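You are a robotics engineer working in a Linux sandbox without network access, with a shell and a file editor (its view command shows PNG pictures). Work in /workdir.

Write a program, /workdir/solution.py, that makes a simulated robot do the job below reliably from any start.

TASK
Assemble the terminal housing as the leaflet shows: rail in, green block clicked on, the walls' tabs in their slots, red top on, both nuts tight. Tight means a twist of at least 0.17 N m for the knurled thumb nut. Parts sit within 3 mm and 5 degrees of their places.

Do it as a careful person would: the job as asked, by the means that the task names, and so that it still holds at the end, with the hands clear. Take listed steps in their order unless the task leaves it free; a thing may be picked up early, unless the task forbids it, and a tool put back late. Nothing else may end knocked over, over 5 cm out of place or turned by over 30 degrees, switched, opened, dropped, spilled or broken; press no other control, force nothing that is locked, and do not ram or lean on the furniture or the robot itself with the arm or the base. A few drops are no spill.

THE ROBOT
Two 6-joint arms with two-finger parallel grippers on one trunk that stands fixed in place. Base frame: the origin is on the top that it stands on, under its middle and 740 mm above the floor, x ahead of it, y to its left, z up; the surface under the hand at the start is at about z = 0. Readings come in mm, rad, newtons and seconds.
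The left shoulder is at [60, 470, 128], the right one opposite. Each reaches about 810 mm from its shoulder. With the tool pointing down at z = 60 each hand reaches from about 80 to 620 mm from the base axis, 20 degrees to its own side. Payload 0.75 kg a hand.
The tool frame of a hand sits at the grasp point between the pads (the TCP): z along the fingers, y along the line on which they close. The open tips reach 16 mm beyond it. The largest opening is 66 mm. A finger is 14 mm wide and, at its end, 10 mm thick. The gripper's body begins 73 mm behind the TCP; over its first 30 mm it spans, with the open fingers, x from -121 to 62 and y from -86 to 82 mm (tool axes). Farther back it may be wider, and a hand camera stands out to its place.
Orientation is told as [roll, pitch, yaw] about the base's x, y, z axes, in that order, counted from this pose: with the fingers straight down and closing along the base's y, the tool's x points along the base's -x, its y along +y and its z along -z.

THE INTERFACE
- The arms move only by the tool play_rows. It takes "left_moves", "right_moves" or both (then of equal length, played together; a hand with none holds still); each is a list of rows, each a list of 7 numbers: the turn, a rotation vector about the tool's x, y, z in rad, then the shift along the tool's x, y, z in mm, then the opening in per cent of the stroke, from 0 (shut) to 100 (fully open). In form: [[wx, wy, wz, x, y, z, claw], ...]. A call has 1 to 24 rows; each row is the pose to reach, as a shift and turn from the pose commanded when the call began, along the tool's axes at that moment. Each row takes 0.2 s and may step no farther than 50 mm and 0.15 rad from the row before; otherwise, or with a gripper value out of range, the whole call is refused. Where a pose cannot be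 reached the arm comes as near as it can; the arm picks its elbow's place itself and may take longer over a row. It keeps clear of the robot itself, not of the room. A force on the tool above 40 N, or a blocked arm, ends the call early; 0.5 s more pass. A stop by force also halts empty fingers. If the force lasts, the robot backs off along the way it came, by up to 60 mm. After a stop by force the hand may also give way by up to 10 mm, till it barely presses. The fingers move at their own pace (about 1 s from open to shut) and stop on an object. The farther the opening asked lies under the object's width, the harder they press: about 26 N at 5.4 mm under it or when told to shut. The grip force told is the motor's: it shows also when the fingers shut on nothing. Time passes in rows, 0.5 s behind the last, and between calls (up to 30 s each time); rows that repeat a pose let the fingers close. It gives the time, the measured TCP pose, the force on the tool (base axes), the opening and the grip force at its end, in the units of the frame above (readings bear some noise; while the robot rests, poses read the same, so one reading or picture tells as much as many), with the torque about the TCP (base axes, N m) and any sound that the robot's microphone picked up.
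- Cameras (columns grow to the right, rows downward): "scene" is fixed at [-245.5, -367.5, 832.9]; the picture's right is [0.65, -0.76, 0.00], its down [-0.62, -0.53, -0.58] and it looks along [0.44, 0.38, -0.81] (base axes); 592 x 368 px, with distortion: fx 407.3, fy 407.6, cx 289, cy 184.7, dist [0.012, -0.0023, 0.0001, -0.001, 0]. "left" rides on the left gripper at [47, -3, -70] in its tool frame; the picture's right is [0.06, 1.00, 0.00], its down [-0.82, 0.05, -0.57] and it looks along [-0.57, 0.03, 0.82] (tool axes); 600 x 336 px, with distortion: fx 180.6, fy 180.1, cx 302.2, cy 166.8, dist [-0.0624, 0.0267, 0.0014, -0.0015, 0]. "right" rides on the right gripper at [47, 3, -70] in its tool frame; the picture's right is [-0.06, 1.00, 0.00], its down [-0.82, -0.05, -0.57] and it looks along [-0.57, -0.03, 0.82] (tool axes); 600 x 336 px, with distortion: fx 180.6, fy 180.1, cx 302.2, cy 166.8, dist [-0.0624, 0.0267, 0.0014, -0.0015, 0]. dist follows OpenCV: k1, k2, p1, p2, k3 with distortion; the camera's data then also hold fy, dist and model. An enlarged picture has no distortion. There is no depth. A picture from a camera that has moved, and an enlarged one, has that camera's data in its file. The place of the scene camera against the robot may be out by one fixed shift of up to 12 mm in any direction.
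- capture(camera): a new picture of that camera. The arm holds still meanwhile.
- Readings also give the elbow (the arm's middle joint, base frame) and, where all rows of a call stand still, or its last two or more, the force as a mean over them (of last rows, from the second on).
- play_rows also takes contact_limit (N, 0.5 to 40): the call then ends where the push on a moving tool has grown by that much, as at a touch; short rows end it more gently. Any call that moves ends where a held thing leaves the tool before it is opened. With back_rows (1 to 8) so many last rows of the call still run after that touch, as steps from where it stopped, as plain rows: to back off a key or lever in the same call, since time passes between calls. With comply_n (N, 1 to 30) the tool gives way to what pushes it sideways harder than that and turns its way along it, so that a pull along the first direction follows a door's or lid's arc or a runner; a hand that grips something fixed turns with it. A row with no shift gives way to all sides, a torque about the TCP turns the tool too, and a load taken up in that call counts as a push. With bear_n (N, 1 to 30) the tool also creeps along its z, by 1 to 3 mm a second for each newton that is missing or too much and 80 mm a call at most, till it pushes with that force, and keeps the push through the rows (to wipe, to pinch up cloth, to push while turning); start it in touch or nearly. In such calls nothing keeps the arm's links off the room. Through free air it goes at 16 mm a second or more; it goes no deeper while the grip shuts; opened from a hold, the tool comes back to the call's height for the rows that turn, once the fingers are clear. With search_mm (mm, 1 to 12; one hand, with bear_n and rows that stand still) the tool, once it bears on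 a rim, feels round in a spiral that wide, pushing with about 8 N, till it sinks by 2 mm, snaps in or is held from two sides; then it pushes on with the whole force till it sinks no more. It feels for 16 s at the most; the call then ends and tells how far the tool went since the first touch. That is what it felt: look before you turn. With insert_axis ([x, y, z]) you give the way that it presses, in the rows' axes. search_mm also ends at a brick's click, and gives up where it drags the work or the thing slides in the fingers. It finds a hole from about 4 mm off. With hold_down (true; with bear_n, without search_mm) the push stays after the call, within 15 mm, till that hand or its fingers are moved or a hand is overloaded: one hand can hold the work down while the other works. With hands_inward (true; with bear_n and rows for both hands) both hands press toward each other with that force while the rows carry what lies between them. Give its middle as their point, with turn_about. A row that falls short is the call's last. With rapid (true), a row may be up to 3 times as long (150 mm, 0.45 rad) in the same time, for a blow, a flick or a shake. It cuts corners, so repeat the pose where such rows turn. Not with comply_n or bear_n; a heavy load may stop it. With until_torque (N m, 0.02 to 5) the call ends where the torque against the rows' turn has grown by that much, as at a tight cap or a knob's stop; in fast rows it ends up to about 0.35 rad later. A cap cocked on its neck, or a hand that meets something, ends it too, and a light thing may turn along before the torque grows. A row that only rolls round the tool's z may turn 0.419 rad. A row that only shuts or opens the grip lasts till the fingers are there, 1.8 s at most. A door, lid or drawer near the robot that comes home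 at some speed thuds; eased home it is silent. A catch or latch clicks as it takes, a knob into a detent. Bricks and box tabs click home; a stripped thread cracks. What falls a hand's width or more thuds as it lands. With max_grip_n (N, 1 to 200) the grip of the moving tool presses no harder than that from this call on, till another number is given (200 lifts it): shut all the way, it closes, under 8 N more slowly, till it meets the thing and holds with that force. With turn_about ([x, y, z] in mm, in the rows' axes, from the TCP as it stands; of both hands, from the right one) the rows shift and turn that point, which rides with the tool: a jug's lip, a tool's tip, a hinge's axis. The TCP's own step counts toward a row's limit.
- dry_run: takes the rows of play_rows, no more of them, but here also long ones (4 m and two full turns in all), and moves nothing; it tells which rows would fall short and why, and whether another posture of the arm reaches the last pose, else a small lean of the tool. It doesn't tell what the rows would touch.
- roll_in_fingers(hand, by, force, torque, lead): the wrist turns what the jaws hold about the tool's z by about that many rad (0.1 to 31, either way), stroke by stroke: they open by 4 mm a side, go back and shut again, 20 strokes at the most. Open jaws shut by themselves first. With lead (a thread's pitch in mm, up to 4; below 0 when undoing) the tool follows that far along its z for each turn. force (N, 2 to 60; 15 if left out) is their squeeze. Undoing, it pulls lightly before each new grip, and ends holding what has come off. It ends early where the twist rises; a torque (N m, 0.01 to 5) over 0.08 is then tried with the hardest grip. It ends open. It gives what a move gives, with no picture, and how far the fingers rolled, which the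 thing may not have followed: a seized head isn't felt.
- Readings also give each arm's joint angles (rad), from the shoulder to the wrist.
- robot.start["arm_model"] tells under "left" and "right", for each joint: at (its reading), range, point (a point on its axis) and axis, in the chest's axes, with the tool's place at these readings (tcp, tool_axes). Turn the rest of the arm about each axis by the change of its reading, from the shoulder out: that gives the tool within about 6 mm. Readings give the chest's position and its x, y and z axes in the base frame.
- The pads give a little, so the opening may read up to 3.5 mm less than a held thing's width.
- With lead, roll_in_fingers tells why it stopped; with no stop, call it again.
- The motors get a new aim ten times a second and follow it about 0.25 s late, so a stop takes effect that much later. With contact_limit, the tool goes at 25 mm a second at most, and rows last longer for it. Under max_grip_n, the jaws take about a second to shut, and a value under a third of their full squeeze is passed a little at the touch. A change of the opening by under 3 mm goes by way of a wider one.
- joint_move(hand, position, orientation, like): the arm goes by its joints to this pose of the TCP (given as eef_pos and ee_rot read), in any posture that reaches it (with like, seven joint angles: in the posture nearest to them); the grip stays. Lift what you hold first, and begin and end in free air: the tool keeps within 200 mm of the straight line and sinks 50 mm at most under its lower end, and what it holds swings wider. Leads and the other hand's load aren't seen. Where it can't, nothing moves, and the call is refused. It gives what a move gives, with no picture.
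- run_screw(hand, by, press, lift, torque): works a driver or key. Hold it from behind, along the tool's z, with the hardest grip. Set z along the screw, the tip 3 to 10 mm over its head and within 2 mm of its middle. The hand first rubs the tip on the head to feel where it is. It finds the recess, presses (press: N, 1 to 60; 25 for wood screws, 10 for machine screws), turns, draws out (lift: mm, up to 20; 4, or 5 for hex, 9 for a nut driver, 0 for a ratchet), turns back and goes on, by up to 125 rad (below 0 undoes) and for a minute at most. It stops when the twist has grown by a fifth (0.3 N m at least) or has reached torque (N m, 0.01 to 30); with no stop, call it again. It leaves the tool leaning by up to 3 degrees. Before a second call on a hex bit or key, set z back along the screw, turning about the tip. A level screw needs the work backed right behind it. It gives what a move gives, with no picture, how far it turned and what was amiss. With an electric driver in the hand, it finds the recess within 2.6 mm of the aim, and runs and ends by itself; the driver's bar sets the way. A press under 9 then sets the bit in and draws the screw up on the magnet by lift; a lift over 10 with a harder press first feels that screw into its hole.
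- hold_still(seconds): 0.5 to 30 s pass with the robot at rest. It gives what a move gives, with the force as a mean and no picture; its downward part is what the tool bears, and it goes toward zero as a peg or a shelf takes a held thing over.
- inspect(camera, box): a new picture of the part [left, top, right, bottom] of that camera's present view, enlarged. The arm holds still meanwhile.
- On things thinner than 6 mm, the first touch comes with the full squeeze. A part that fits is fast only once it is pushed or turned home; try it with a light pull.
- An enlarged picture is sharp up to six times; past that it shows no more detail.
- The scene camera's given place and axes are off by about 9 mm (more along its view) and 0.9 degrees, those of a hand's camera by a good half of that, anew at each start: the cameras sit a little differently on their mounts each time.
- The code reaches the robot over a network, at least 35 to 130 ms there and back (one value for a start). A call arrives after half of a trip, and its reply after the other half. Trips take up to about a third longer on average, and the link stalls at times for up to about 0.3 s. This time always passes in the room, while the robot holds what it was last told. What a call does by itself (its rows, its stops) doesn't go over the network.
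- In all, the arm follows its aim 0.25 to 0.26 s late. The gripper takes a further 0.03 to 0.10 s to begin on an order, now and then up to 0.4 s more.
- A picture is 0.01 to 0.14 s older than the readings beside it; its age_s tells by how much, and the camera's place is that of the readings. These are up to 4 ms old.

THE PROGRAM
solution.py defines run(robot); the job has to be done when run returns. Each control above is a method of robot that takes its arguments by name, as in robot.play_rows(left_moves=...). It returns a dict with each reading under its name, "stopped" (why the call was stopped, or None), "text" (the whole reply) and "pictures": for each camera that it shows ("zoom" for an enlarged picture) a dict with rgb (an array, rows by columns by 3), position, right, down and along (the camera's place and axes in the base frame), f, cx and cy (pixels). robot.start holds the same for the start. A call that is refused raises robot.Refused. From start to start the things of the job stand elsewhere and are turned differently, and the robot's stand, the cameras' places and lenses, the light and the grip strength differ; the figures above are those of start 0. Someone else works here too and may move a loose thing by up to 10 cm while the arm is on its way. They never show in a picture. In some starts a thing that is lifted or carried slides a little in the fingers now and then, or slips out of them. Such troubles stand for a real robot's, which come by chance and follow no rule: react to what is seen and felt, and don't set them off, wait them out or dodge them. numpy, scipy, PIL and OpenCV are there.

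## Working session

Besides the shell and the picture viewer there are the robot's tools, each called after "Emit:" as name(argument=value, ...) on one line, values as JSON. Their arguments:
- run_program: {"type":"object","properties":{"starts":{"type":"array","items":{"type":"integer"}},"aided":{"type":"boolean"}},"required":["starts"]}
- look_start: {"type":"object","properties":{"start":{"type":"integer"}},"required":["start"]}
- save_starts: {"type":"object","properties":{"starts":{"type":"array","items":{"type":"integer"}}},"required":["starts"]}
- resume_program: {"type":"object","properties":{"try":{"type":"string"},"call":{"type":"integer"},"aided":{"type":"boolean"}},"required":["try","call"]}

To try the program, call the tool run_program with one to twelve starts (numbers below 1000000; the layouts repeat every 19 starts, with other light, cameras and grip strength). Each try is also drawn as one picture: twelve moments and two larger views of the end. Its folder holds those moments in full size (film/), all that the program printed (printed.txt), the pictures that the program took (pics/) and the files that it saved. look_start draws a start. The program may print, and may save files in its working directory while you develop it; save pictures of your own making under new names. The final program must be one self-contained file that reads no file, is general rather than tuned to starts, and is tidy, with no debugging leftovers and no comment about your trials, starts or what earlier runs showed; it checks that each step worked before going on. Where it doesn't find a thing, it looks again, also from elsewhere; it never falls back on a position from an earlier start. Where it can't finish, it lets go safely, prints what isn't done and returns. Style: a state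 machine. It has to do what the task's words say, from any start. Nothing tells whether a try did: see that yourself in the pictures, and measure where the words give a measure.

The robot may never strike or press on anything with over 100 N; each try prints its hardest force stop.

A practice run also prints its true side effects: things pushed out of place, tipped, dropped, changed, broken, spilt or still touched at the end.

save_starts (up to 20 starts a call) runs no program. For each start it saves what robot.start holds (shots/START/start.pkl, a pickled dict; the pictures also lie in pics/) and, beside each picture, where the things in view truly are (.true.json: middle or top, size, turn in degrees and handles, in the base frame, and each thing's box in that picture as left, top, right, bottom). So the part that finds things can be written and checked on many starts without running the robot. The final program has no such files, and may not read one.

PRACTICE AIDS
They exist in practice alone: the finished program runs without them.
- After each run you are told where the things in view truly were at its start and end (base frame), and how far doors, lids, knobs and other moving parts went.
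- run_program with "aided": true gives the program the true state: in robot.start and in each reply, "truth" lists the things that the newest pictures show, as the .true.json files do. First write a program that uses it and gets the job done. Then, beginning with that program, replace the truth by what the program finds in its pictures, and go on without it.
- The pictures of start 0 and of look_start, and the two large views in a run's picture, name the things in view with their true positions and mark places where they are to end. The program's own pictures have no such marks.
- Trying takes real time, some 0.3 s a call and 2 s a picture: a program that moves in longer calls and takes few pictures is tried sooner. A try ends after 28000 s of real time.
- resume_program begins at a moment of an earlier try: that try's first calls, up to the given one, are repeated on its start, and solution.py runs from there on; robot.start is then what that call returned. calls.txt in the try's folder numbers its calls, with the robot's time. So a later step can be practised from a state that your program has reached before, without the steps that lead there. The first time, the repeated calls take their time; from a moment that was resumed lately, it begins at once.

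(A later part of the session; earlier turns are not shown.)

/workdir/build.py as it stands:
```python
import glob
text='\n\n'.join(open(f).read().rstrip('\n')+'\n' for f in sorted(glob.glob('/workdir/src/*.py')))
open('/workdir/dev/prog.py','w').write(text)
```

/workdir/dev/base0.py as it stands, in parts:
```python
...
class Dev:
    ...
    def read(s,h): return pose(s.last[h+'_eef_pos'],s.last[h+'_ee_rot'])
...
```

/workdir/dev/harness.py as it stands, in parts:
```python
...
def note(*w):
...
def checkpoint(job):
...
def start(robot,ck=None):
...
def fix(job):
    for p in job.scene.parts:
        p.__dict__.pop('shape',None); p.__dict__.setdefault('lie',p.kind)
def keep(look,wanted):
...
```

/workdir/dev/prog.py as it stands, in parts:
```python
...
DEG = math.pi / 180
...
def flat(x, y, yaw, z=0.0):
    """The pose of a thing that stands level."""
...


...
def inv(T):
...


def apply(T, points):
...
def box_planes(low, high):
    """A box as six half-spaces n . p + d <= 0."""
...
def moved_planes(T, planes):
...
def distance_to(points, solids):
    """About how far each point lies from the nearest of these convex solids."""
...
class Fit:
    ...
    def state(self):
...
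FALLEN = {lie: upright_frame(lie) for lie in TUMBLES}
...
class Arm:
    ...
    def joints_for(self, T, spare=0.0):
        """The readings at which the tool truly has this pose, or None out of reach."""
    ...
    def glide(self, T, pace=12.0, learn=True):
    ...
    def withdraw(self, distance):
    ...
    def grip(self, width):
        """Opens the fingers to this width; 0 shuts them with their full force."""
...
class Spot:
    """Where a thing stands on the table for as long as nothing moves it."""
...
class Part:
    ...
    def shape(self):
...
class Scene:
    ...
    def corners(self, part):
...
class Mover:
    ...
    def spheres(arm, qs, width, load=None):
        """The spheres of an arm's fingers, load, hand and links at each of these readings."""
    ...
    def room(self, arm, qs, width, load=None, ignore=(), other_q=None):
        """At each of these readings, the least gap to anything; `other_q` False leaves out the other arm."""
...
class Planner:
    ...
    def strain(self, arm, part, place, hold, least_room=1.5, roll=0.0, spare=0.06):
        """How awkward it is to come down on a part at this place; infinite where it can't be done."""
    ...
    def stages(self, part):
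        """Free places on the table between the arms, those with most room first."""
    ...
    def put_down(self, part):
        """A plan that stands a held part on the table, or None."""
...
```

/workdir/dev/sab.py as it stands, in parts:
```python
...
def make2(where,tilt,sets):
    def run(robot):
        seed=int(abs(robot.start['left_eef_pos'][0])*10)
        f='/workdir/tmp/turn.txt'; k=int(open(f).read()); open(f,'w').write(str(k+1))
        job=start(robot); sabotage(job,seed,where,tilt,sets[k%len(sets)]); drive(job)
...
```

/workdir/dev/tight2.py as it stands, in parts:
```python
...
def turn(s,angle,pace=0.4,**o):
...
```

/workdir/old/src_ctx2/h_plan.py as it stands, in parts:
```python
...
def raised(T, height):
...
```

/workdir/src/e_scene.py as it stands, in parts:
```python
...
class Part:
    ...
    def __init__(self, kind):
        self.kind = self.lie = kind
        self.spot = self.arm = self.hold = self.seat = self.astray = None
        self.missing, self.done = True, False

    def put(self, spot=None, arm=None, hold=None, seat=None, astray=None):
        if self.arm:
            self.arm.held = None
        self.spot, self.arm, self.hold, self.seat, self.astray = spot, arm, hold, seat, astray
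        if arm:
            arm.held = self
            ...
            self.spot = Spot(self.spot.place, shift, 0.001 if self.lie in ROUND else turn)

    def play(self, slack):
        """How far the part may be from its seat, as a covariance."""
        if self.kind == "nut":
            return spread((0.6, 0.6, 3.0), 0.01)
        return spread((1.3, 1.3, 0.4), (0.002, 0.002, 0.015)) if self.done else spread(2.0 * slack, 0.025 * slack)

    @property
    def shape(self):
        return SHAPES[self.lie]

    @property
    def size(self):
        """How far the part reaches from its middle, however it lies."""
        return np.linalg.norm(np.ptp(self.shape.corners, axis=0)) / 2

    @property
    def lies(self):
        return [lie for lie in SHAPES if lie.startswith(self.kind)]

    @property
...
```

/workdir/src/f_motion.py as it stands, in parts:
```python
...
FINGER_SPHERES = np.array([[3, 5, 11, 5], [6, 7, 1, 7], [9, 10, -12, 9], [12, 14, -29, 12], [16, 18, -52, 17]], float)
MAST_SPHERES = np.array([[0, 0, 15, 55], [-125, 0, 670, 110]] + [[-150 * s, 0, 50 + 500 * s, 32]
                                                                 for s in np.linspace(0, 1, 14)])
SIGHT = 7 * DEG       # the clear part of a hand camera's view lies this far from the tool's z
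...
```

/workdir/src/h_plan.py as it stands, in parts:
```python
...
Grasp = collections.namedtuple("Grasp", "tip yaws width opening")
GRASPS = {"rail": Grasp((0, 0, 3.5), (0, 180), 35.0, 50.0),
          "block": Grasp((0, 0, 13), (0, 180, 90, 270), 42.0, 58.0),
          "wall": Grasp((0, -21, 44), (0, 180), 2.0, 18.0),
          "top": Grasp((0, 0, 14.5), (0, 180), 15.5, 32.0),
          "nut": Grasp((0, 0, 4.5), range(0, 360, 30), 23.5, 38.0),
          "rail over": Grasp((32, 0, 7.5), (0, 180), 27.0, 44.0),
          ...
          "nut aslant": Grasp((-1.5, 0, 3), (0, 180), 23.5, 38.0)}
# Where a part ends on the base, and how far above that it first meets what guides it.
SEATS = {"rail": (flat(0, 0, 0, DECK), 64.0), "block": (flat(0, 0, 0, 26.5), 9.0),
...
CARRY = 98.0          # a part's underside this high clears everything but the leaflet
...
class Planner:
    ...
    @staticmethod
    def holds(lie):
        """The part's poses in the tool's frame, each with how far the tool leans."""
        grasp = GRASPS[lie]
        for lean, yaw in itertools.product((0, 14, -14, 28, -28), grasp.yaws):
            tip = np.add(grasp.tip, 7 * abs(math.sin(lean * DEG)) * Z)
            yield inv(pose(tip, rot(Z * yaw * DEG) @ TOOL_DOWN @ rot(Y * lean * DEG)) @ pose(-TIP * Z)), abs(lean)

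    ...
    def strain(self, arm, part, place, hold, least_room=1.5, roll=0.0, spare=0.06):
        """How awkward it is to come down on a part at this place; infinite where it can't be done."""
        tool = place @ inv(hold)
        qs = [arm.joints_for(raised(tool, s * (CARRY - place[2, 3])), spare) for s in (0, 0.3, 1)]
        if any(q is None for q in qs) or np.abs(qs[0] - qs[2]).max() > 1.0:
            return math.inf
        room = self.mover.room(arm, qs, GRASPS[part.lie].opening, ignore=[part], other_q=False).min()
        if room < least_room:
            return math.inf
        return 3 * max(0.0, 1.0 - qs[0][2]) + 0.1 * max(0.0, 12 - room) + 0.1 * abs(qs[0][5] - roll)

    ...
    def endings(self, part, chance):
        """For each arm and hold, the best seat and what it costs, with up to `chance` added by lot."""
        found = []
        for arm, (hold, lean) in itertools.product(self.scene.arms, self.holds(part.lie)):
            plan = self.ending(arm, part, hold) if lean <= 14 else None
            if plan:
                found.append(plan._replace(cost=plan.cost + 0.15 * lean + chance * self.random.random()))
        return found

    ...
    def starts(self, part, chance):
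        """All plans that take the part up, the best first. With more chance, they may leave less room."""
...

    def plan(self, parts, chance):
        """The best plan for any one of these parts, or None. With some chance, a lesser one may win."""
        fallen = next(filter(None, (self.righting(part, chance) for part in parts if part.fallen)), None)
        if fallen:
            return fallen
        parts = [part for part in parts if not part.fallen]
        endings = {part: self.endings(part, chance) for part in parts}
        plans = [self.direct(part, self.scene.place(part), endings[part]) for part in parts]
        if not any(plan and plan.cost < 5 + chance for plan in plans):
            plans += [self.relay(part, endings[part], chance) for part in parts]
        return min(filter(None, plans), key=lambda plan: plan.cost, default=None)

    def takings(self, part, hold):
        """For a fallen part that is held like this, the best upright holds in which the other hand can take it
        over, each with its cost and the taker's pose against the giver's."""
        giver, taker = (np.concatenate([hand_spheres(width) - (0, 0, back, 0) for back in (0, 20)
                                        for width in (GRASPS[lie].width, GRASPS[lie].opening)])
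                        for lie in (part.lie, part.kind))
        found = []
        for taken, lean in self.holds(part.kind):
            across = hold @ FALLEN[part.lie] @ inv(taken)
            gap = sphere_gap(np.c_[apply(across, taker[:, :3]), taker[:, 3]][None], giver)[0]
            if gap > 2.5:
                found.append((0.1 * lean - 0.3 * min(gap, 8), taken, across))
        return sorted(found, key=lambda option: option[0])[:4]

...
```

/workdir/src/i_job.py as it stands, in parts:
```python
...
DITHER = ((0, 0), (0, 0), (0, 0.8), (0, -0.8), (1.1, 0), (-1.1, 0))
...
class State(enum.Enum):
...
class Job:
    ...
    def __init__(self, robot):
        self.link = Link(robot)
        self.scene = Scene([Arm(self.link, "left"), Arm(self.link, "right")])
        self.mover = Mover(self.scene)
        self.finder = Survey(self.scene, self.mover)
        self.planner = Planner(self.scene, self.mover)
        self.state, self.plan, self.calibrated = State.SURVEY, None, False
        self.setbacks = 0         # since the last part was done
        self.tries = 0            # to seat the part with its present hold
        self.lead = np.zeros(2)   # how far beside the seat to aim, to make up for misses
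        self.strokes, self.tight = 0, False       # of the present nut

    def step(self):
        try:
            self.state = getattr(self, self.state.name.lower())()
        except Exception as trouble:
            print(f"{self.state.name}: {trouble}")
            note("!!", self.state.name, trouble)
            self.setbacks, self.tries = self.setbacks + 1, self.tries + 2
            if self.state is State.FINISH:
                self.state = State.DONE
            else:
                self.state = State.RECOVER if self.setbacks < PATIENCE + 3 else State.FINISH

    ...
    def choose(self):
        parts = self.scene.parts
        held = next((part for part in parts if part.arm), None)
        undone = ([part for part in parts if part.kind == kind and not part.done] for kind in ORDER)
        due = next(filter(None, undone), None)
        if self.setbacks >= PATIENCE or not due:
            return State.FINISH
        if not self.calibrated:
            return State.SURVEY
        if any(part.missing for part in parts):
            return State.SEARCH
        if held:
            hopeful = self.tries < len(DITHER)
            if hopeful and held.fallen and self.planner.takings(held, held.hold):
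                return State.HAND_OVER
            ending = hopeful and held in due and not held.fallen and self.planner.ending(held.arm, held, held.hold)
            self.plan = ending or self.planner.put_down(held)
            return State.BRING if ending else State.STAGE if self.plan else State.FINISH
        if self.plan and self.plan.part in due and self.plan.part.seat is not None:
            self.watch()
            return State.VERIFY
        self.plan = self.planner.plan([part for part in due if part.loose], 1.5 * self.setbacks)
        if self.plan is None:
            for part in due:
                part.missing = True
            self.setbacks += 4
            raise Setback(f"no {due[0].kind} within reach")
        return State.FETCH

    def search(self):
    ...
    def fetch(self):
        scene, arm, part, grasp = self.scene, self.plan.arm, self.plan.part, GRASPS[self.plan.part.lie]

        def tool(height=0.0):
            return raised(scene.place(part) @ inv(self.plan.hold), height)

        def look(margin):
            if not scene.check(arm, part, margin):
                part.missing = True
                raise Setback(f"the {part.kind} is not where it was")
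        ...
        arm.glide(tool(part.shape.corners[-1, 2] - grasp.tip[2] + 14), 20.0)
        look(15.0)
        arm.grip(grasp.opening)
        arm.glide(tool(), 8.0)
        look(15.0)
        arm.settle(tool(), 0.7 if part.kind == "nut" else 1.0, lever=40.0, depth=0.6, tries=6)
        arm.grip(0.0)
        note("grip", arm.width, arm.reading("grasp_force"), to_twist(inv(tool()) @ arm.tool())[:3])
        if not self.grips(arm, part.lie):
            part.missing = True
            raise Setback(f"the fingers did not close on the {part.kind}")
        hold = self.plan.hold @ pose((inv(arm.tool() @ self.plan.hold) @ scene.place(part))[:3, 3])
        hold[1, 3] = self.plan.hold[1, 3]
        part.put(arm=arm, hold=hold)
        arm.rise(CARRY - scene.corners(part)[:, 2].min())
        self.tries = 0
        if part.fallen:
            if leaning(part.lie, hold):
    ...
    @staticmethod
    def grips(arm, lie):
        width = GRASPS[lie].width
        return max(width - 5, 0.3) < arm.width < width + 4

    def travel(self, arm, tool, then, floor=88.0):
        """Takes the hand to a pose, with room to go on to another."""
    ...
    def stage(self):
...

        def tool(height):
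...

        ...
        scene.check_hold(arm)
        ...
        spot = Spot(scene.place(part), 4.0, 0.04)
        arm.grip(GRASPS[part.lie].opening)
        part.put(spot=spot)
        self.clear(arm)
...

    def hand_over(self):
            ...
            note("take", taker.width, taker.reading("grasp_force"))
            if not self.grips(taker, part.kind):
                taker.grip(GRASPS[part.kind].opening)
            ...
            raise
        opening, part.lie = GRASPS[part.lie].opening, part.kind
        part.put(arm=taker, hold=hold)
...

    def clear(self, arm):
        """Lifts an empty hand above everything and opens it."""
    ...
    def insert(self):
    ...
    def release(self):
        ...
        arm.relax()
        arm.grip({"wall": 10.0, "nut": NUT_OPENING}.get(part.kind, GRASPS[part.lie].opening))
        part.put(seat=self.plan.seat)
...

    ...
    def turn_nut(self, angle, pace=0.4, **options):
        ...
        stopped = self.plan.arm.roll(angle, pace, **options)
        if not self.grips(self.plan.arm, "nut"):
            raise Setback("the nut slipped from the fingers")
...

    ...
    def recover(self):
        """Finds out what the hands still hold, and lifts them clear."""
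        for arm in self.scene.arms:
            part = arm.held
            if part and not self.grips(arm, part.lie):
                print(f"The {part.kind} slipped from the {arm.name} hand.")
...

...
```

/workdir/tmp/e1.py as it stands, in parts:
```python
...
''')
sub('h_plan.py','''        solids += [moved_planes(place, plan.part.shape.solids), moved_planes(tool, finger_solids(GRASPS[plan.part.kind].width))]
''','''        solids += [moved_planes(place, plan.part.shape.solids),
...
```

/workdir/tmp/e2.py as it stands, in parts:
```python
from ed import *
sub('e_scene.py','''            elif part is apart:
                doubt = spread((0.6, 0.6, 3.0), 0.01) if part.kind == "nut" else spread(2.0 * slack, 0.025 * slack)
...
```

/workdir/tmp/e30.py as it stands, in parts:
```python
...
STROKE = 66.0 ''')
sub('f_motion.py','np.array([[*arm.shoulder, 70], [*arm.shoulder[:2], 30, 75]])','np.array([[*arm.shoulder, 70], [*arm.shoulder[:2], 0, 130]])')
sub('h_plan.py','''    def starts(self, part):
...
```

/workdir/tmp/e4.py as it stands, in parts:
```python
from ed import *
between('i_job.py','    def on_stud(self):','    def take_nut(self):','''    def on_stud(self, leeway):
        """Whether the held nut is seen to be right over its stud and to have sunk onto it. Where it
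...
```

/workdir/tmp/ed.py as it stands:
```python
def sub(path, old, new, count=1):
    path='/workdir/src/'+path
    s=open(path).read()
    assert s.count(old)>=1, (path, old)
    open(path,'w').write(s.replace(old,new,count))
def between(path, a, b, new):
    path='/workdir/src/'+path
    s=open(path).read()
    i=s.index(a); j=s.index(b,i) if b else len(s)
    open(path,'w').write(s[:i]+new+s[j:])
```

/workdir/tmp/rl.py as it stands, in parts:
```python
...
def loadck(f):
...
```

View /workdir/tmp/v.png

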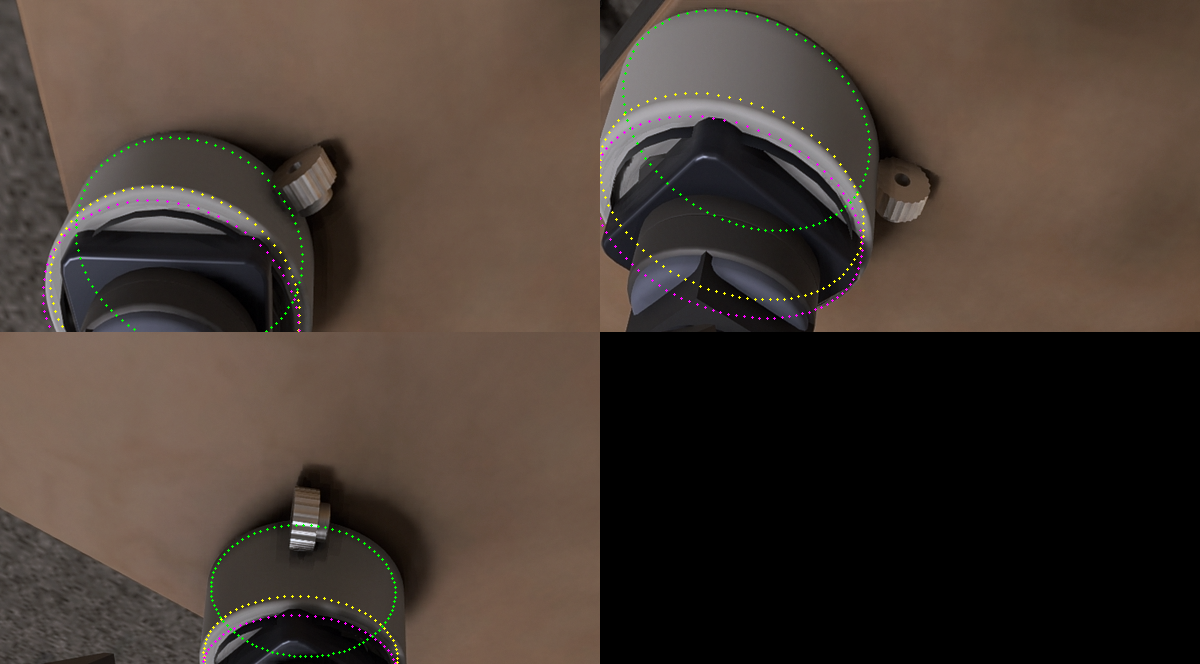

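```bash
cd /workdir; cp -r src old/src_ctx8; cat > tmp/e40.py <<'E'
from ed import *
sub('e_scene.py','''        self.missing, self.done = True, False

    def put(self, spot=None, arm=None, hold=None, seat=None, astray=None):
        if self.arm:
            self.arm.held = None
''','''        self.missing, self.done = True, False
        self.spare_grasp = None           # in use while the usual one is blocked

    def put(self, spot=None, arm=None, hold=None, seat=None, astray=None):
        if self.arm:
            self.arm.held = self.spare_grasp = None
''')
sub('e_scene.py','''    @property
    def size(self):''','''    @property
    def grasp(self):
        return self.spare_grasp or GRASPS[self.lie]

    @property
    def size(self):''')
sub('h_plan.py','''# Where a part ends''','''# For parts that lie so close to something that they must first be brought into the open.
SPARE_GRASPS = {"rail": [Grasp((0, 14.8 * side, 5), (0, 180), 5.4, 17.0) for side in (-1, 1)],
                "rail over": [Grasp((-32, 0, 7.5), (0, 180), 27.0, 44.0)],
                "block on side": [Grasp((0, 0, 25), (0, 180), 30.5, 46.0)],
                "block on end": [Grasp((0, 0, 22), (90, 270), 30.5, 46.0)],
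                "wall on back": [Grasp((-74, -4, 22), (90, 270), 2.0, 18.0)],
                "wall on ends": [Grasp((-62, 4, 32), (0, 180), 55.0, 66.0)],
                "nut on rim": [Grasp((0, 0, 4.5), (90, 270), 14.0, 30.0)]}
# Where a part ends''')
sub('h_plan.py','''    def holds(lie):
        """The part's poses in the tool's frame, each with how far the tool leans."""
        grasp = GRASPS[lie]
''','''    def holds(grasp):
        """The part's poses in the tool's frame, each with how far the tool leans."""
''')
sub('h_plan.py','GRASPS[part.lie].opening, ignore','part.grasp.opening, ignore')
sub('h_plan.py','self.holds(part.lie)','self.holds(part.grasp)',2)
sub('h_plan.py','self.holds(part.kind)','self.holds(GRASPS[part.kind])')
sub('h_plan.py','''    def plan(self, parts, chance):
        """The best plan for any one of these parts, or None. With some chance, a lesser one may win."""
        fallen =''','''    def rescue(self, parts, chance):
        """A plan that takes up one of these parts with a spare grasp, or None."""
        for part in parts:
            for part.spare_grasp in SPARE_GRASPS.get(part.lie, ()):
                plans = self.starts(part, chance)
                if plans:
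                    return plans[0]
            part.spare_grasp = None
        return None

    def plan(self, parts, chance):
        """The best plan for any one of these parts, or None. With some chance, a lesser one may win."""
        fallen =''')
sub('i_job.py','''        self.plan = self.planner.plan([part for part in due if part.loose], 1.5 * self.setbacks)
''','''        loose, chance = [part for part in due if part.loose], 1.5 * self.setbacks
        self.plan = self.planner.plan(loose, chance) or self.planner.rescue(loose, chance)
''')
sub('i_job.py','''        scene, arm, part, grasp = self.scene, self.plan.arm, self.plan.part, GRASPS[self.plan.part.lie]''','''        scene, arm, part, grasp = self.scene, self.plan.arm, self.plan.part, self.plan.part.grasp''')
sub('i_job.py','''        if not self.grips(arm, part.lie):
            part.missing = True''','''        if not self.grips(arm, grasp):
            part.missing = True''')
sub('i_job.py','''        self.tries = 0
        if part.fallen:''','''        self.tries = 0
        if part.spare_grasp:
            return State.CHOOSE
        if part.fallen:''')
sub('i_job.py','''            hopeful = self.tries < len(DITHER)
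''','''            hopeful = self.tries < len(DITHER) and not held.spare_grasp
''')
sub('i_job.py','''    def grips(arm, lie):
        width = GRASPS[lie].width
        return max(width - 5, 0.3) < arm.width < width + 4''','''    def grips(arm, grasp):
        return max(grasp.width - 5, 0.3) < arm.width < grasp.width + 4''')
sub('i_job.py','''        arm.grip(GRASPS[part.lie].opening)
        part.put(spot=spot)''','''        arm.grip(part.grasp.opening)
        part.put(spot=spot)''')
sub('i_job.py','self.grips(taker, part.kind)','self.grips(taker, GRASPS[part.kind])')
sub('i_job.py','opening, part.lie = GRASPS[part.lie].opening, part.kind','opening, part.lie = part.grasp.opening, part.kind')
sub('i_job.py','.get(part.kind, GRASPS[part.lie].opening)','.get(part.kind, part.grasp.opening)')
sub('i_job.py','self.grips(arm, part.lie)','self.grips(arm, part.grasp)',5)
sub('i_job.py','self.grips(self.plan.arm, "nut")','self.grips(self.plan.arm, GRASPS["nut"])')
sub('i_job.py','''        if self.state is State.FINISH:''','''        if self.state is State.FINISH:''') if False else None
sub('i_job.py','''        for arm in self.scene.arms:
            part = arm.held
            if part and not''','''        for arm in self.scene.arms:
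            part = arm.held
            if part and not''')
sub('f_motion.py','''MAST_SPHERES = np.array([[0, 0, 15, 55], [-125, 0, 670, 110]] + [[-150 * s, 0, 50 + 500 * s, 32]
                                                                 for s in np.linspace(0, 1, 14)])''','''MAST_SPHERES = np.array([[0, 0, 5, 41], [0, 0, 20, 41], [0, 0, 38, 42], [-125, 0, 670, 110]]
                        + [[-150 * s, 0, 50 + 500 * s, 32] for s in np.linspace(0, 1, 14)])''')
E
python3 tmp/e40.py && python3 build.py && grep -n "GRASPS\|grips(" src/*.py | grep -v "^src/h_plan.py:[0-9]:"
```

```text
src/e_scene.py:104:        return self.spare_grasp or GRASPS[self.lie]
src/g_survey.py:350:            if part.kind not in GRASPS:
src/h_plan.py:22:SPARE_GRASPS = {"rail": [Grasp((0, 14.8 * side, 5), (0, 180), 5.4, 17.0) for side in (-1, 1)],
src/h_plan.py:159:            for part.spare_grasp in SPARE_GRASPS.get(part.lie, ()):
src/h_plan.py:182:                                        for width in (GRASPS[lie].width, GRASPS[lie].opening)])
src/h_plan.py:185:        for taken, lean in self.holds(GRASPS[part.kind]):
src/h_plan.py:229:                   moved_planes(tool, finger_solids(GRASPS[plan.part.kind].width))]
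src/i_job.py:133:        if not self.grips(arm, grasp):
src/i_job.py:150:    def grips(arm, grasp):
src/i_job.py:203:        taker.grip(GRASPS[part.kind].opening)
src/i_job.py:211:            if not self.grips(taker, GRASPS[part.kind]):
src/i_job.py:212:                taker.grip(GRASPS[part.kind].opening)
src/i_job.py:430:        if not self.grips(arm, part.grasp):
src/i_job.py:438:        if not self.grips(self.plan.arm, GRASPS["nut"]):
src/i_job.py:478:            if part and not self.grips(arm, part.grasp):
```

```bash
cd /workdir; cat > tmp/e41.py <<'E'
from ed import *
sub('e_scene.py','self.arm.held = self.spare_grasp = None','self.arm.held = None')
sub('h_plan.py','''a lesser one may win."""
        fallen =''','''a lesser one may win."""
        for part in parts:
            part.spare_grasp = None
        fallen =''')
E
python3 tmp/e41.py && python3 build.py
sed -i "s/p.__dict__.setdefault('lie',p.kind)/p.__dict__.setdefault('lie',p.kind); p.__dict__.setdefault('spare_grasp',None)/" dev/harness.py
cat > tmp/r1.py <<'E'
from rl import *
run='runs/043_start149'
job=loadck(run+'/ck_569_CHOOSE.pkl')
nut=[p for p in job.scene.parts if p.kind=='nut' and not p.done][0]
print(nut.lie,job.scene.place(nut))
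pl=job.planner
for chance in (0,1.5,3,6):
    p=pl.plan([nut],chance) or pl.rescue([nut],chance)
    print(chance,p and (p.arm.name,p.cost,nut.spare_grasp))
nut.spare_grasp=SPARE_GRASPS[nut.lie][0]
for arm in job.scene.arms:
    for hold,lean in pl.holds(nut.grasp):
        place=job.scene.place(nut); tool=place@inv(hold)
        qs=[arm.joints_for(raised(tool,s*(CARRY-place[2,3])),.06) for s in (0,.3,1)]
        print(arm.name,lean,tool[:3,2].round(2),None if any(q is None for q in qs) else job.mover.room(arm,qs,30,ignore=[nut],other_q=False))
E
python3 tmp/r1.py
```

```text
nut on rim [[-0.6 -0.8  0.  48.3]
 [ 0.8 -0.6  0.  36.9]
 [ 0.   0.   1.   0. ]
 [ 0.   0.   0.   1. ]]
0 ('left', np.float64(2.1366850111930886), Grasp(tip=(0, 0, 4.5), yaws=(90, 270), width=14.0, opening=30.0))
1.5 ('left', np.float64(2.59549789291711), Grasp(tip=(0, 0, 4.5), yaws=(90, 270), width=14.0, opening=30.0))
3 ('right', np.float64(3.6876794949557867), Grasp(tip=(0, 0, 4.5), yaws=(90, 270), width=14.0, opening=30.0))
6 ('right', np.float64(4.461527107381055), Grasp(tip=(0, 0, 4.5), yaws=(90, 270), width=14.0, opening=30.0))
left 0 [ 0.  0. -1.] [-50.1 -48.  -42.5]
left 0 [ 0.  0. -1.] [-30.2 -25.3  -5.4]
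left 14 [ 0.2  0.1 -1. ] [-59.  -57.5 -47.5]
left 14 [-0.2 -0.1 -1. ] [-3.   2.6 21.3]
left 14 [-0.2 -0.1 -1. ] [-47.6 -42.2 -20.4]
left 14 [ 0.2  0.1 -1. ] [-54.5 -50.3 -27.4]
left 28 [ 0.4  0.3 -0.9] [-68.1 -55.9 -47.5]
left 28 [-0.4 -0.3 -0.9] [ 7.3  6.2 28.2]
left 28 [-0.4 -0.3 -0.9] [-13.4  -7.6  11.9]
left 28 [ 0.4  0.3 -0.9] [-68.1 -55.9 -44.3]
right 0 [ 0.  0. -1.] [-50.1 -48.  -42.5]
right 0 [ 0.  0. -1.] [-30.2 -25.3  -5.4]
right 14 [ 0.2  0.1 -1. ] [-59.  -57.5 -47.5]
right 14 [-0.2 -0.1 -1. ] [-3.   2.6 21.3]
right 14 [-0.2 -0.1 -1. ] [-47.6 -42.2 -20.4]
right 14 [ 0.2  0.1 -1. ] [-54.5 -50.3 -27.4]
right 28 [ 0.4  0.3 -0.9] [-68.1 -55.9 -47.5]
right 28 [-0.4 -0.3 -0.9] [ 7.3  6.2 28.2]
right 28 [-0.4 -0.3 -0.9] [-13.4  -7.6  11.9]
right 28 [ 0.4  0.3 -0.9] [-68.1 -55.9 -44.3]
```

```bash
cd /workdir; cat > dev/cramp.py <<'E'
"""practice only: sets a part down hemmed in, to test the spare grasps"""
from harness import *
def until(job,cond,n=25):
    for _ in range(n):
        job.step(); checkpoint(job); p=job.plan
        note('==',job.state.name,*((p.part.lie,p.arm.name,p.cost,p.part.spare_grasp) if p and job.state is State.FETCH else ()))
        if cond() or job.state in (State.DONE,State.FINISH): return cond()
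def tip_over(job,part,lie):
    pl,sc=job.planner,job.scene
    best=None
    for plan in pl.starts(part,0):
        for stage in pl.stages(part)[:40:3]:
            for yaw in range(0,360,30):
                for h in (3,8,14,20):
                    T=raised(stage@flat(0,0,yaw*DEG),h)@FALLEN[lie]@inv(plan.hold)
                    if T[2,2]>-.3: break
                    q=plan.arm.joints_for(T,.06); q2=plan.arm.joints_for(raised(T,100),.06)
                    if q is None or q2 is None or abs(q-q2).max()>.9: break
                    S=job.mover.spheres(plan.arm,q,60)[0]
                    if (S[:,2]-S[:,3]).min()>3 and job.mover.room(plan.arm,[q,q2],60,ignore=[part],other_q=False).min()>10:
                        if best is None or h<best[0]: best=(h,plan,T)
                        break
    h,plan,T=best; note('TIP',lie,h,plan.arm.name)
    job.plan=plan; job.fetch(); arm=plan.arm
    job.travel(arm,raised(T,100),T); arm.glide(T,8.); spot=Spot(sc.place(part)@inv(FALLEN[lie]),10,.1)
    arm.grip(part.grasp.opening); arm.withdraw(50); part.put(spot=spot); job.clear(arm)
    part.missing=True; job.finder.search(part); note('TIPPED',part.lie)
def hem(job,part,foot):
    pl,sc=job.planner,job.scene
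    B=sc.base.spot.place; options=[]
    for part.spare_grasp in SPARE_GRASPS[part.lie]:
        half=part.shape.corners[-1,1]
        if foot: spots=[flat(0,0,a*DEG)@flat(0,52.5+half,t) for a in range(-130,-49,10) for t in (0,math.pi)]
        else: spots=[B@flat(0,0,a)@flat(0,d+half+2.5,t) for a,d in ((0,57),(math.pi,57),(math.pi/2,87),(-math.pi/2,87)) for t in (0,math.pi)]
        others=np.concatenate([moved_planes(sc.place(o),box_planes(*o.shape.corners[[0,-1]])[None]) for o in sc.parts if o is not part and o.loose])
        for plan in pl.starts(part,0):
            for s in spots:
                if distance_to(apply(s,part.shape.point),others).min()>1:
                    options.append((plan.cost+pl.strain(plan.arm,part,s,plan.hold),plan._replace(stage=s),part.spare_grasp))
    c,job.plan,part.spare_grasp=min(options,key=lambda o:o[0]); note('HEM',c,job.plan.stage[:3,3])
    job.fetch(); job.stage(); part.missing=True
def case(job,lie,foot):
    sc=job.scene; part=next(p for p in sc.parts if lie.startswith(p.kind))
    for p in sc.parts[2:]: p.done=p is not part
    note('CASE',lie,foot)
    try:
        if lie!=part.lie: tip_over(job,part,lie)
        if part.lie not in SPARE_GRASPS: return
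        hem(job,part,foot)
    except Exception:
        note(traceback.format_exc()); job.recover(); return
    job.state=State.CHOOSE; job.setbacks=0
    ok=until(job,lambda:part.arm and not part.fallen and not part.spare_grasp)
    note('RESULT',lie,foot,ok); print('RESULT',lie,foot,bool(ok))
    if part.arm:
        job.plan=job.planner.put_down(part); job.stage()
def make(sets):
    def run(robot):
        f='/workdir/tmp/turn.txt'; k=int(open(f).read()); open(f,'w').write(str(k+1))
        job=start(robot); until(job,lambda:job.state is State.FETCH)
        for lie,foot in sets[k%len(sets)]: case(job,lie,foot)
    return run
E
echo 0 > tmp/turn.txt
cat > solution.py <<'E'
import sys; sys.path.insert(0,'/workdir/dev')
from cramp import *
run=make([[('nut on rim',True),('rail',False)],[('block on end',False),('nut on rim',False)],[('block on side',False),('nut on rim',True)]])
E
```

```text
(no output)
```

Emit:
run_program(starts=[149,3,8], aided=true)

```text
start 149: the program ran to its end; ended at 642 s after 292 calls; force stops 0; side effects: none; picture: runs/044_start149/film.png
truly, at the start (base frame, mm): slotted housing base middle [326.0, 124.0, 40.0], turned 140.0 degrees; top hat rail middle [569.0, -254.0, 10.0], turned -152.0 degrees; bent housing wall middle [499.0, 147.0, 32.0], turned 99.0 degrees; bent housing wall middle [331.0, 337.0, 32.0], turned -78.0 degrees; housing top middle [148.0, -248.0, 15.0], turned 98.0 degrees; terminal block middle [384.0, -92.0, 16.0], turned -151.0 degrees; knurled thumb nut middle [292.0, -80.0, 8.0], turned -122.0 degrees; knurled thumb nut middle [461.0, -72.0, 8.0], turned -58.0 degrees; housing leaflet middle [660.0, 52.0, 133.0], turned -88.0 degrees
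truly, at the end (base frame, mm): slotted housing base middle [326.0, 124.0, 40.0], turned 140.0 degrees; top hat rail middle [569.0, -254.0, 10.0], turned -152.0 degrees; bent housing wall middle [499.0, 147.0, 32.0], turned 99.0 degrees; bent housing wall middle [331.0, 337.0, 32.0], turned -78.0 degrees; housing top middle [148.0, -248.0, 15.0], turned 98.0 degrees; terminal block middle [230.0, 1.0, 16.0], turned -180.0 degrees; knurled thumb nut middle [292.0, -80.0, 8.0], turned -122.0 degrees; knurled thumb nut middle [140.0, -2.0, 8.0], turned -68.0 degrees
RESULT block on side False True
RESULT nut on rim True True

start 3: the program ran to its end; ended at 565 s after 282 calls; force stops 2, the hardest at 45 N; side effects: none; picture: runs/044_start3/film.png
truly, at the start (base frame, mm): slotted housing base middle [179.0, -10.0, 40.0], turned -106.0 degrees; top hat rail middle [432.0, -305.0, 10.0], turned -54.0 degrees; bent housing wall middle [318.0, 97.0, 32.0], turned 105.0 degrees; bent housing wall middle [313.0, 301.0, 32.0], turned -64.0 degrees; housing top middle [182.0, -282.0, 15.0], turned -32.0 degrees; terminal block middle [124.0, 271.0, 16.0], turned -77.0 degrees; knurled thumb nut middle [291.0, -112.0, 8.0], turned 87.0 degrees; knurled thumb nut middle [83.0, 146.0, 8.0], turned -50.0 degrees; housing leaflet middle [545.0, -4.0, 133.0], turned -91.0 degrees
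truly, at the end (base frame, mm): slotted housing base middle [179.0, -10.0, 40.0], turned -106.0 degrees; top hat rail middle [295.0, -121.0, 10.0], turned 90.0 degrees; bent housing wall middle [318.0, 97.0, 32.0], turned 105.0 degrees; bent housing wall middle [313.0, 301.0, 32.0], turned -64.0 degrees; housing top middle [182.0, -282.0, 15.0], turned -32.0 degrees; terminal block middle [124.0, 271.0, 16.0], turned -77.0 degrees; knurled thumb nut middle [234.0, 119.0, 8.0], turned 67.0 degrees; housing leaflet middle [545.0, -4.0, 133.0], turned -91.0 degrees
STAGE: stopped in row 3 (left hand): the force on the tool passed its limit at 40 N (the readings are from after the stop); the commanded pose is now the measured one
STAGE: stopped in row 5 (left hand): the force on the tool passed its limit at 45 N (the readings are from after the stop); the commanded pose is now the measured one
RESULT nut on rim True True
RESULT rail False True

start 8: the program ran to its end; ended at 246 s after 101 calls; force stops 0; side effects: none; picture: runs/044_start8/film.png
truly, at the start (base frame, mm): slotted housing base middle [280.0, -40.0, 40.0], turned -101.0 degrees; top hat rail middle [326.0, -310.0, 10.0], turned 110.0 degrees; bent housing wall middle [123.0, 149.0, 32.0], turned 2.0 degrees; bent housing wall middle [325.0, 245.0, 32.0], turned 172.0 degrees; housing top middle [88.0, -144.0, 15.0], turned 2.0 degrees; terminal block middle [415.0, 24.0, 16.0], turned 132.0 degrees; knurled thumb nut middle [406.0, -195.0, 8.0], turned -55.0 degrees; housing leaflet middle [612.0, -96.0, 133.0], turned -87.0 degrees
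truly, at the end (base frame, mm): slotted housing base middle [280.0, -40.0, 40.0], turned -101.0 degrees; top hat rail middle [326.0, -310.0, 10.0], turned 110.0 degrees; bent housing wall middle [123.0, 149.0, 32.0], turned 2.0 degrees; bent housing wall middle [325.0, 245.0, 32.0], turned 172.0 degrees; housing top middle [88.0, -144.0, 15.0], turned 2.0 degrees; terminal block middle [415.0, 24.0, 16.0], turned 132.0 degrees; knurled thumb nut middle [195.0, 87.0, 11.0], turned 150.0 degrees; housing leaflet middle [612.0, -96.0, 133.0], turned -87.0 degrees
```

```bash
cd /workdir; for s in 3 8 149; do echo "#### $s"; grep -v "settle" runs/044_start$s/notes.txt | sed -n '/CASE/,$p' | cut -c1-210; done
```

```text
#### 3
61 CASE nut on rim True
61 TIP nut on rim 8 right
63 check nut right 1.00 [-0.2 -0.5 0.3 0.0 0.0 -0.0]
65 check nut right 1.00 [0.1 0.6 0.4 0.0 0.0 -0.0]
68 check nut right 1.00 [-0.2 0.2 0.6 0.0 0.0 0.0]
75 grip 23.60 23.00 [-0.1 0.6 -0.1]
86 locate nut [0.00] [[nut on rim 0.94 [294.0 -61.9 0.0] -91.57 0.26] [nut on rim 0.87 [293.8 -66.8 0.0] 88.33 0.26] [nut on rim 0.75 [296.5 -62.5 0.0] 7.82 0.26]]
93 locate nut [0.00] [[nut on rim 0.95 [292.9 -60.7 0.0] -92.63 0.26] [nut on rim 0.77 [293.9 -61.9 0.0] -95.12 0.26] [nut on rim 0.73 [292.5 -65.4 0.0] 86.99 0.26]]
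93 TIPPED nut on rim
93 HEM 2.18 [54.6 31.5 0.0]
96 check nut right 1.00 [-0.4 0.8 0.3 0.0 0.0 0.4]
98 check nut right 1.00 [0.1 0.0 0.4 0.0 0.0 -0.0]
101 check nut right 1.00 [-0.1 -0.2 0.3 0.0 -0.0 -0.0]
105 grip 14.70 23.00 [0.5 0.2 0.7]
110 hold nut 0.98 [0.7 0.3 -0.7 0.2 0.0 0.3]
113 staged 0.94
114 hold nut 0.98 [0.7 0.3 -0.9 -0.3 0.1 -0.1]
118 == SEARCH
121 locate nut [0.00] [[nut on rim 1.00 [54.8 29.2 0.0] -61.06 0.26] [nut on rim 1.00 [55.1 29.2 0.0] -59.69 0.26] [nut on rim 0.97 [57.1 24.8 0.0] 119.05 0.26]]
128 locate nut [0.00] [[nut on rim 0.95 [55.0 29.4 0.0] -60.35 0.26] [nut on rim 0.95 [55.0 29.4 0.0] -60.53 0.26] [nut on rim 0.85 [57.8 25.4 0.0] 120.60 0.26]]
128 == CHOOSE
128 == FETCH nut on rim left 1.94 [[0 0 4.50] [90 270] 14.00 30.00]
131 check nut left 1.00 [0.5 -0.6 0.2 0.0 0.0 0.0]
133 check nut left 0.99 [0.1 0.2 0.2 0.0 0.0 -0.1]
136 check nut left 1.00 [0.3 -0.2 0.1 0.0 0.0 0.0]
138 grip 14.80 23.00 [0.1 0.4 1.0]
139 == CHOOSE
139 == STAGE
140 !! STAGE stopped in row 3 (left hand): the force on the tool passed its limit at 40 N (the readings are from after the stop); the commanded pose is now the measured one
140 == RECOVER
143 == CHOOSE
143 == STAGE
146 hold nut 0.90 [1.7 -0.1 -3.5 -0.0 0.2 0.0]
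147 !! STAGE stopped in row 5 (left hand): the force on the tool passed its limit at 45 N (the readings are from after the stop); the commanded pose is now the measured one
147 == RECOVER
150 == CHOOSE
150 == STAGE
154 hold nut 0.90 [0.3 -0.1 0.9 -0.1 0.0 0.1]
157 staged -0.06
158 hold nut 0.90 [-0.3 -0.1 -0.9 -0.1 -0.0 0.1]
162 == CHOOSE
162 == FETCH nut on rim right 1.38 None
167 check nut right 0.97 [-0.6 0.0 0.8 -0.0 -0.0 -0.1]
169 check nut right 1.00 [-0.6 0.4 0.5 -0.0 -0.1 -0.0]
172 check nut right 0.99 [-0.7 0.3 0.1 -0.0 -0.1 -0.1]
176 grip 21.50 22.50 [0.1 0.6 0.7]
177 == CHOOSE
177 == HAND_OVER
178 hold nut 0.98 [0.1 0.2 -0.2 0.1 -0.5 0.5]
184 check nut left 1.00 [1.0 1.2 0.8 0.1 -0.2 0.2]
186 check nut left 1.00 [0.9 0.3 0.3 -0.0 0.1 0.0]
192 take 21.60 23.00
197 == CHOOSE
197 RESULT nut on rim True True
200 hold nut 0.95 [-0.3 -0.1 1.2 0.0 0.5 0.0]
203 staged 1.26
204 hold nut 0.98 [-0.0 -0.1 -0.0 0.0 0.3 0.0]
208 CASE rail False
208 HEM 0.50 [249.0 -30.1 0.0]
210 check rail right 0.97 [-0.4 0.4 0.2 -0.0 -0.0 -0.0]
212 check rail right 0.97 [0.2 -0.4 0.7 0.0 0.0 -0.0]
215 check rail right 0.98 [-0.5 0.3 0.2 0.1 0.0 -0.0]
219 grip 4.90 22.80 [-0.4 -0.5 -0.3]
225 hold rail 0.88 [0.7 0.2 1.1 0.2 -0.4 0.2]
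228 staged -1.38
229 hold rail 0.98 [0.0 0.1 -0.7 0.0 -0.2 -0.0]
233 == SEARCH
235 locate rail [0.00] [[rail 0.96 [249.3 -28.7 0.0] 74.16 0.26]]
242 locate rail [0.00] [[rail 0.93 [248.9 -30.7 0.0] 73.94 0.26] [rail over 0.66 [243.4 -29.4 -0.0] 74.08 0.26] [rail over 0.65 [242.9 -31.2 0.0] 74.07 0.26]]
242 == CHOOSE
242 == FETCH rail right 0.37 [[0 -14.80 5] [0 180] 5.40 17.00]
244 check rail right 0.98 [1.1 0.2 0.1 0.0 0.0 -0.1]
246 check rail right 0.95 [-1.2 -0.1 -0.1 0.1 0.0 0.0]
249 check rail right 0.98 [-0.1 -0.3 -0.3 0.0 -0.0 -0.0]
250 grip 4.80 23.30 [0.1 0.8 -0.8]
251 == CHOOSE
251 == STAGE
253 hold rail 0.78 [-0.1 0.4 1.4 0.4 -0.0 -0.0]
256 staged -1.33
257 hold rail 0.90 [-0.1 0.1 -0.5 -0.2 0.1 0.0]
261 == CHOOSE
261 == FETCH rail right 0.86 None
263 check rail right 0.98 [0.3 0.2 -0.1 0.0 0.1 -0.2]
265 check rail right 0.98 [-0.3 -0.3 -0.2 0.1 0.1 -0.0]
268 check rail right 0.95 [-0.1 -0.2 -0.0 0.0 0.1 0.1]
271 grip 34.20 22.90 [-0.5 0.6 -0.5]
272 == BRING
272 RESULT rail False True
274 hold rail 0.90 [0.2 0.1 0.3 -0.5 -0.0 -0.1]
277 staged -0.30
278 hold rail 0.95 [-0.1 0.0 -0.2 -0.7 0.0 -0.1]
#### 8
65 CASE block on end False
65 Traceback (most recent call last):
  File "/workdir/dev/cramp.py", line 47, in case
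    if lie!=part.lie: tip_over(job,part,lie)
                      ~~~~~~~~^^^^^^^^^^^^^^
  File "/workdir/dev/cramp.py", line 23, in tip_over
    h,plan,T=best; note('TIP',lie,h,plan.arm.name)
    ^^^^^^^^
TypeError: cannot unpack non-iterable NoneType object

67 CASE nut on rim False
67 TIP nut on rim 8 right
71 check nut right 1.00 [-0.1 -0.9 0.2 0.0 0.0 0.0]
73 check nut right 1.00 [0.3 -0.3 0.3 0.0 0.0 0.0]
76 check nut right 1.00 [0.0 0.5 0.4 0.0 0.0 0.0]
77 grip 22.60 27.10 [-0.2 -0.6 0.6]
92 locate nut [0.00] [[nut on rim 0.98 [199.5 85.5 0.0] -119.11 0.26] [nut on rim 0.98 [199.5 85.4 0.0] -119.82 0.26] [nut on rim 0.79 [197.0 81.2 0.0] 59.97 0.26]]
99 locate nut [0.00] [[nut on rim 0.99 [199.9 86.3 0.0] -119.96 0.26] [nut on rim 0.95 [202.1 84.2 0.0] -116.72 0.26] [nut aslant 0.74 [201.6 85.1 -0.0] 147.86 0.26]]
99 TIPPED nut on rim
99 Traceback (most recent call last):
  File "/workdir/dev/cramp.py", line 49, in case
    hem(job,part,foot)
    ~~~^^^^^^^^^^^^^^^
  File "/workdir/dev/cramp.py", line 40, in hem
    c,job.plan,part.spare_grasp=min(options,key=lambda o:o[0]); note('HEM',c,job.plan.stage[:3,3])
                                ~~~^^^^^^^^^^^^^^^^^^^^^^^^^^^
ValueError: min() iterable argument is empty

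#### 149
60 CASE block on side False
60 TIP block on side 3 right
63 check block right 1.00 [-0.5 -0.5 1.3 -0.0 -0.0 -0.2]
65 check block right 1.00 [0.2 -0.3 1.3 -0.0 -0.1 -0.0]
68 check block right 0.98 [0.2 -0.2 0.7 -0.0 -0.0 -0.0]
75 grip 39.00 31.20 [1.4 -0.1 -0.9]
86 locate block [0.00] [[block on side 1.00 [228.0 -1.8 0.0] 0.68 0.26] [block on side 0.83 [228.0 -1.5 0.0] -179.28 0.26] [block on end 0.75 [226.5 -2.3 0.0] -89.47 0.26]]
96 locate block [0.00] [[block on side 0.97 [227.4 -0.7 -0.0] 0.28 0.26]]
96 TIPPED block on side
96 HEM 0.38 [375.1 180.4 0.0]
100 check block left 0.81 [0.2 -0.2 -0.0 0.0 0.0 0.1]
102 check block left 0.73 [-0.0 0.1 0.2 -0.0 0.0 0.1]
105 check block left 0.86 [-0.3 0.1 0.4 0.0 0.0 -0.1]
107 grip 30.30 31.00 [-0.2 -0.0 -0.7]
110 hold block 0.93 [0.1 -0.2 -0.4 0.8 0.0 -0.1]
113 staged 3.92
114 hold block 0.92 [-0.1 -0.3 3.6 -0.2 0.0 -0.1]
118 == SEARCH
120 locate block [0.00] [[block on side 1.00 [375.9 180.6 0.0] -39.94 0.26] [block on end 1.00 [374.6 181.0 -0.0] -130.05 0.26] [block on end 0.97 [371.8 177.7 -0.0] 49.93 0.26]]
127 locate block [0.00] [[block on side 0.99 [376.1 180.2 0.0] -39.80 0.26] [block on side 0.75 [375.9 181.5 0.0] 140.38 0.26] [block on end 0.69 [377.5 178.7 -0.0] -130.44 0.26]]
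127 == CHOOSE
127 == FETCH block on side left 0.15 None
130 check block left 0.99 [-0.1 0.0 -0.2 0.0 0.0 -0.2]
132 check block left 0.98 [0.4 -0.3 -0.2 0.0 0.1 -0.0]
135 check block left 0.98 [0.3 -0.4 0.1 0.0 0.1 -0.0]
138 grip 38.70 30.70 [-0.0 0.3 0.3]
139 == CHOOSE
139 == HAND_OVER
140 hold block 0.96 [0.4 0.2 -0.3 0.4 0.6 0.1]
145 check block right 0.94 [-0.6 -0.4 0.9 -0.2 0.0 0.2]
147 check block right 0.00 [-0.0 -0.0 -0.0 -0.0 -0.0 0.0]
149 take 43.00 30.90
154 == CHOOSE
154 RESULT block on side False True
156 hold block 0.98 [0.5 -0.0 -0.4 0.6 0.1 0.0]
159 staged 0.39
160 hold block 0.98 [0.0 -0.0 -0.0 0.6 0.0 0.1]
164 CASE nut on rim True
164 TIP nut on rim 8 right
167 check nut right 1.00 [-1.0 -1.7 0.3 -0.0 -0.0 -0.0]
169 check nut right 1.00 [0.8 0.7 0.5 0.0 -0.0 -0.0]
172 check nut right 1.00 [0.3 0.4 0.4 0.0 -0.0 -0.0]
175 grip 22.50 31.20 [0.5 -0.1 0.0]
186 locate nut [0.00] [[nut on rim 0.91 [407.8 -1.3 0.0] -91.73 0.26] [nut on rim 0.82 [407.7 -6.1 -0.0] 88.33 0.26] [nut on rim 0.75 [404.8 -3.5 -0.0] -4.40 0.26]]
193 locate nut [0.00] [[nut on rim 0.97 [408.2 -1.1 0.0] -91.31 0.26] [nut on rim 0.74 [408.0 -6.0 0.0] 88.78 0.26] [nut aslant 0.72 [407.4 -3.4 -0.0] -6.04 0.26]]
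193 TIPPED nut on rim
193 HEM 2.65 [59.2 21.5 0.0]
196 check nut right 1.00 [0.8 -1.2 0.1 -0.0 -0.0 0.1]
198 check nut right 1.00 [-0.0 0.5 0.2 0.0 0.0 0.0]
201 check nut right 1.00 [-0.1 0.4 0.2 0.0 0.0 -0.0]
204 grip 14.70 31.30 [-0.1 -0.2 0.4]
208 hold nut 0.98 [-0.4 0.1 0.4 -0.1 -0.0 -0.1]
211 staged 0.70
212 hold nut 0.98 [-0.3 0.0 0.5 -0.1 0.0 0.3]
216 == SEARCH
219 locate nut [0.00] [[nut on rim 0.95 [58.4 19.9 0.0] 109.00 0.26] [nut on rim 0.95 [56.8 24.6 0.0] -71.00 0.26] [nut on rim 0.93 [58.6 19.9 0.0] 110.44 0.26]]
226 locate nut [0.00] [[nut on rim 0.97 [58.5 20.8 -0.0] 109.04 0.26] [nut on rim 0.96 [58.5 20.8 -0.0] 109.35 0.26] [nut on rim 0.76 [57.3 24.9 0.0] -69.02 0.26]]
226 == CHOOSE
226 == FETCH nut on rim right 1.93 [[0 0 4.50] [90 270] 14.00 30.00]
231 check nut right 0.97 [1.4 -0.8 0.0 -0.0 0.0 -0.5]
233 check nut right 1.00 [-0.0 -0.0 -0.2 0.0 0.0 -0.1]
236 check nut right 1.00 [0.2 -0.2 -0.2 0.0 0.0 -0.0]
239 grip 14.60 31.20 [-0.6 -0.1 0.3]
240 == CHOOSE
240 == STAGE
243 hold nut 0.90 [-0.5 0.1 0.4 -0.0 -0.0 0.1]
246 staged -0.25
247 hold nut 0.86 [-1.7 -0.2 2.8 0.0 -0.4 -0.0]
251 == CHOOSE
251 == FETCH nut on rim left 0.86 None
255 check nut left 0.94 [-0.9 0.3 0.2 -0.0 0.0 0.2]
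257 check nut left 0.98 [0.0 -0.2 0.2 -0.0 -0.0 -0.5]
260 check nut left 1.00 [-0.3 -0.3 0.1 0.0 -0.1 -0.4]
263 grip 21.50 31.10 [0.8 -0.2 -0.1]
264 == CHOOSE
264 == HAND_OVER
265 hold nut 0.98 [0.6 0.0 -0.4 0.1 -0.8 0.3]
271 check nut right 0.97 [0.7 -1.1 0.1 -0.1 -0.0 -0.1]
273 check nut right 1.00 [1.4 -0.2 0.1 -0.0 -0.1 -0.1]
276 take 21.40 30.70
281 == CHOOSE
281 RESULT nut on rim True True
284 hold nut 0.95 [-0.6 -0.3 3.0 0.1 1.0 0.0]
287 staged -0.71
288 hold nut 0.98 [1.0 -0.1 -2.1 -0.1 -0.4 0.0]
```

```bash
cd /workdir; sed -n 136,160p runs/044_start3/calls.txt | cut -c1-260; ls runs/044_start3 | grep -v "^ck_0"; ls runs/044_start3/film
```

```text
136 316.6 s inspect
137 318.0 s play_rows
138 319.2 s play_rows
139 320.0 s play_rows
140 321.8 s play_rows
141 322.6 s play_rows
142 323.5 s play_rows
143 324.9 s play_rows
144 325.9 s joint_move
145 327.2 s play_rows
146 327.4 s inspect
147 329.0 s play_rows
148 330.4 s play_rows
149 333.7 s play_rows
150 335.1 s play_rows
151 336.1 s joint_move
152 340.1 s play_rows
153 342.0 s play_rows
154 342.1 s inspect
155 344.9 s play_rows
156 346.9 s play_rows
157 348.5 s play_rows
158 348.6 s inspect
159 350.2 s play_rows
160 351.4 s play_rows
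calls.txt
ck_118_SEARCH.pkl
ck_128_CHOOSE.pkl
ck_128_FETCH.pkl
ck_139_CHOOSE.pkl
ck_139_STAGE.pkl
ck_140_RECOVER.pkl
ck_143_CHOOSE.pkl
ck_143_STAGE.pkl
ck_147_RECOVER.pkl
ck_150_CHOOSE.pkl
ck_150_STAGE.pkl
ck_162_CHOOSE.pkl
ck_162_FETCH.pkl
ck_177_CHOOSE.pkl
ck_177_HAND_OVER.pkl
ck_197_CHOOSE.pkl
ck_233_SEARCH.pkl
ck_242_CHOOSE.pkl
ck_242_FETCH.pkl
ck_251_CHOOSE.pkl
ck_251_STAGE.pkl
ck_261_CHOOSE.pkl
ck_261_FETCH.pkl
ck_272_BRING.pkl
film
film.png
ident_093.pkl
ident_128.pkl
ident_242.pkl
look_253.jpg
moves.txt
notes.txt
pics
printed.txt
solution.py
00_0s.png
01_28s.png
02_50s.png
03_83s.png
04_114s.png
05_158s.png
06_194s.png
07_250s.png
08_324s.png
09_402s.png
10_471s.png
11_565s.png
```

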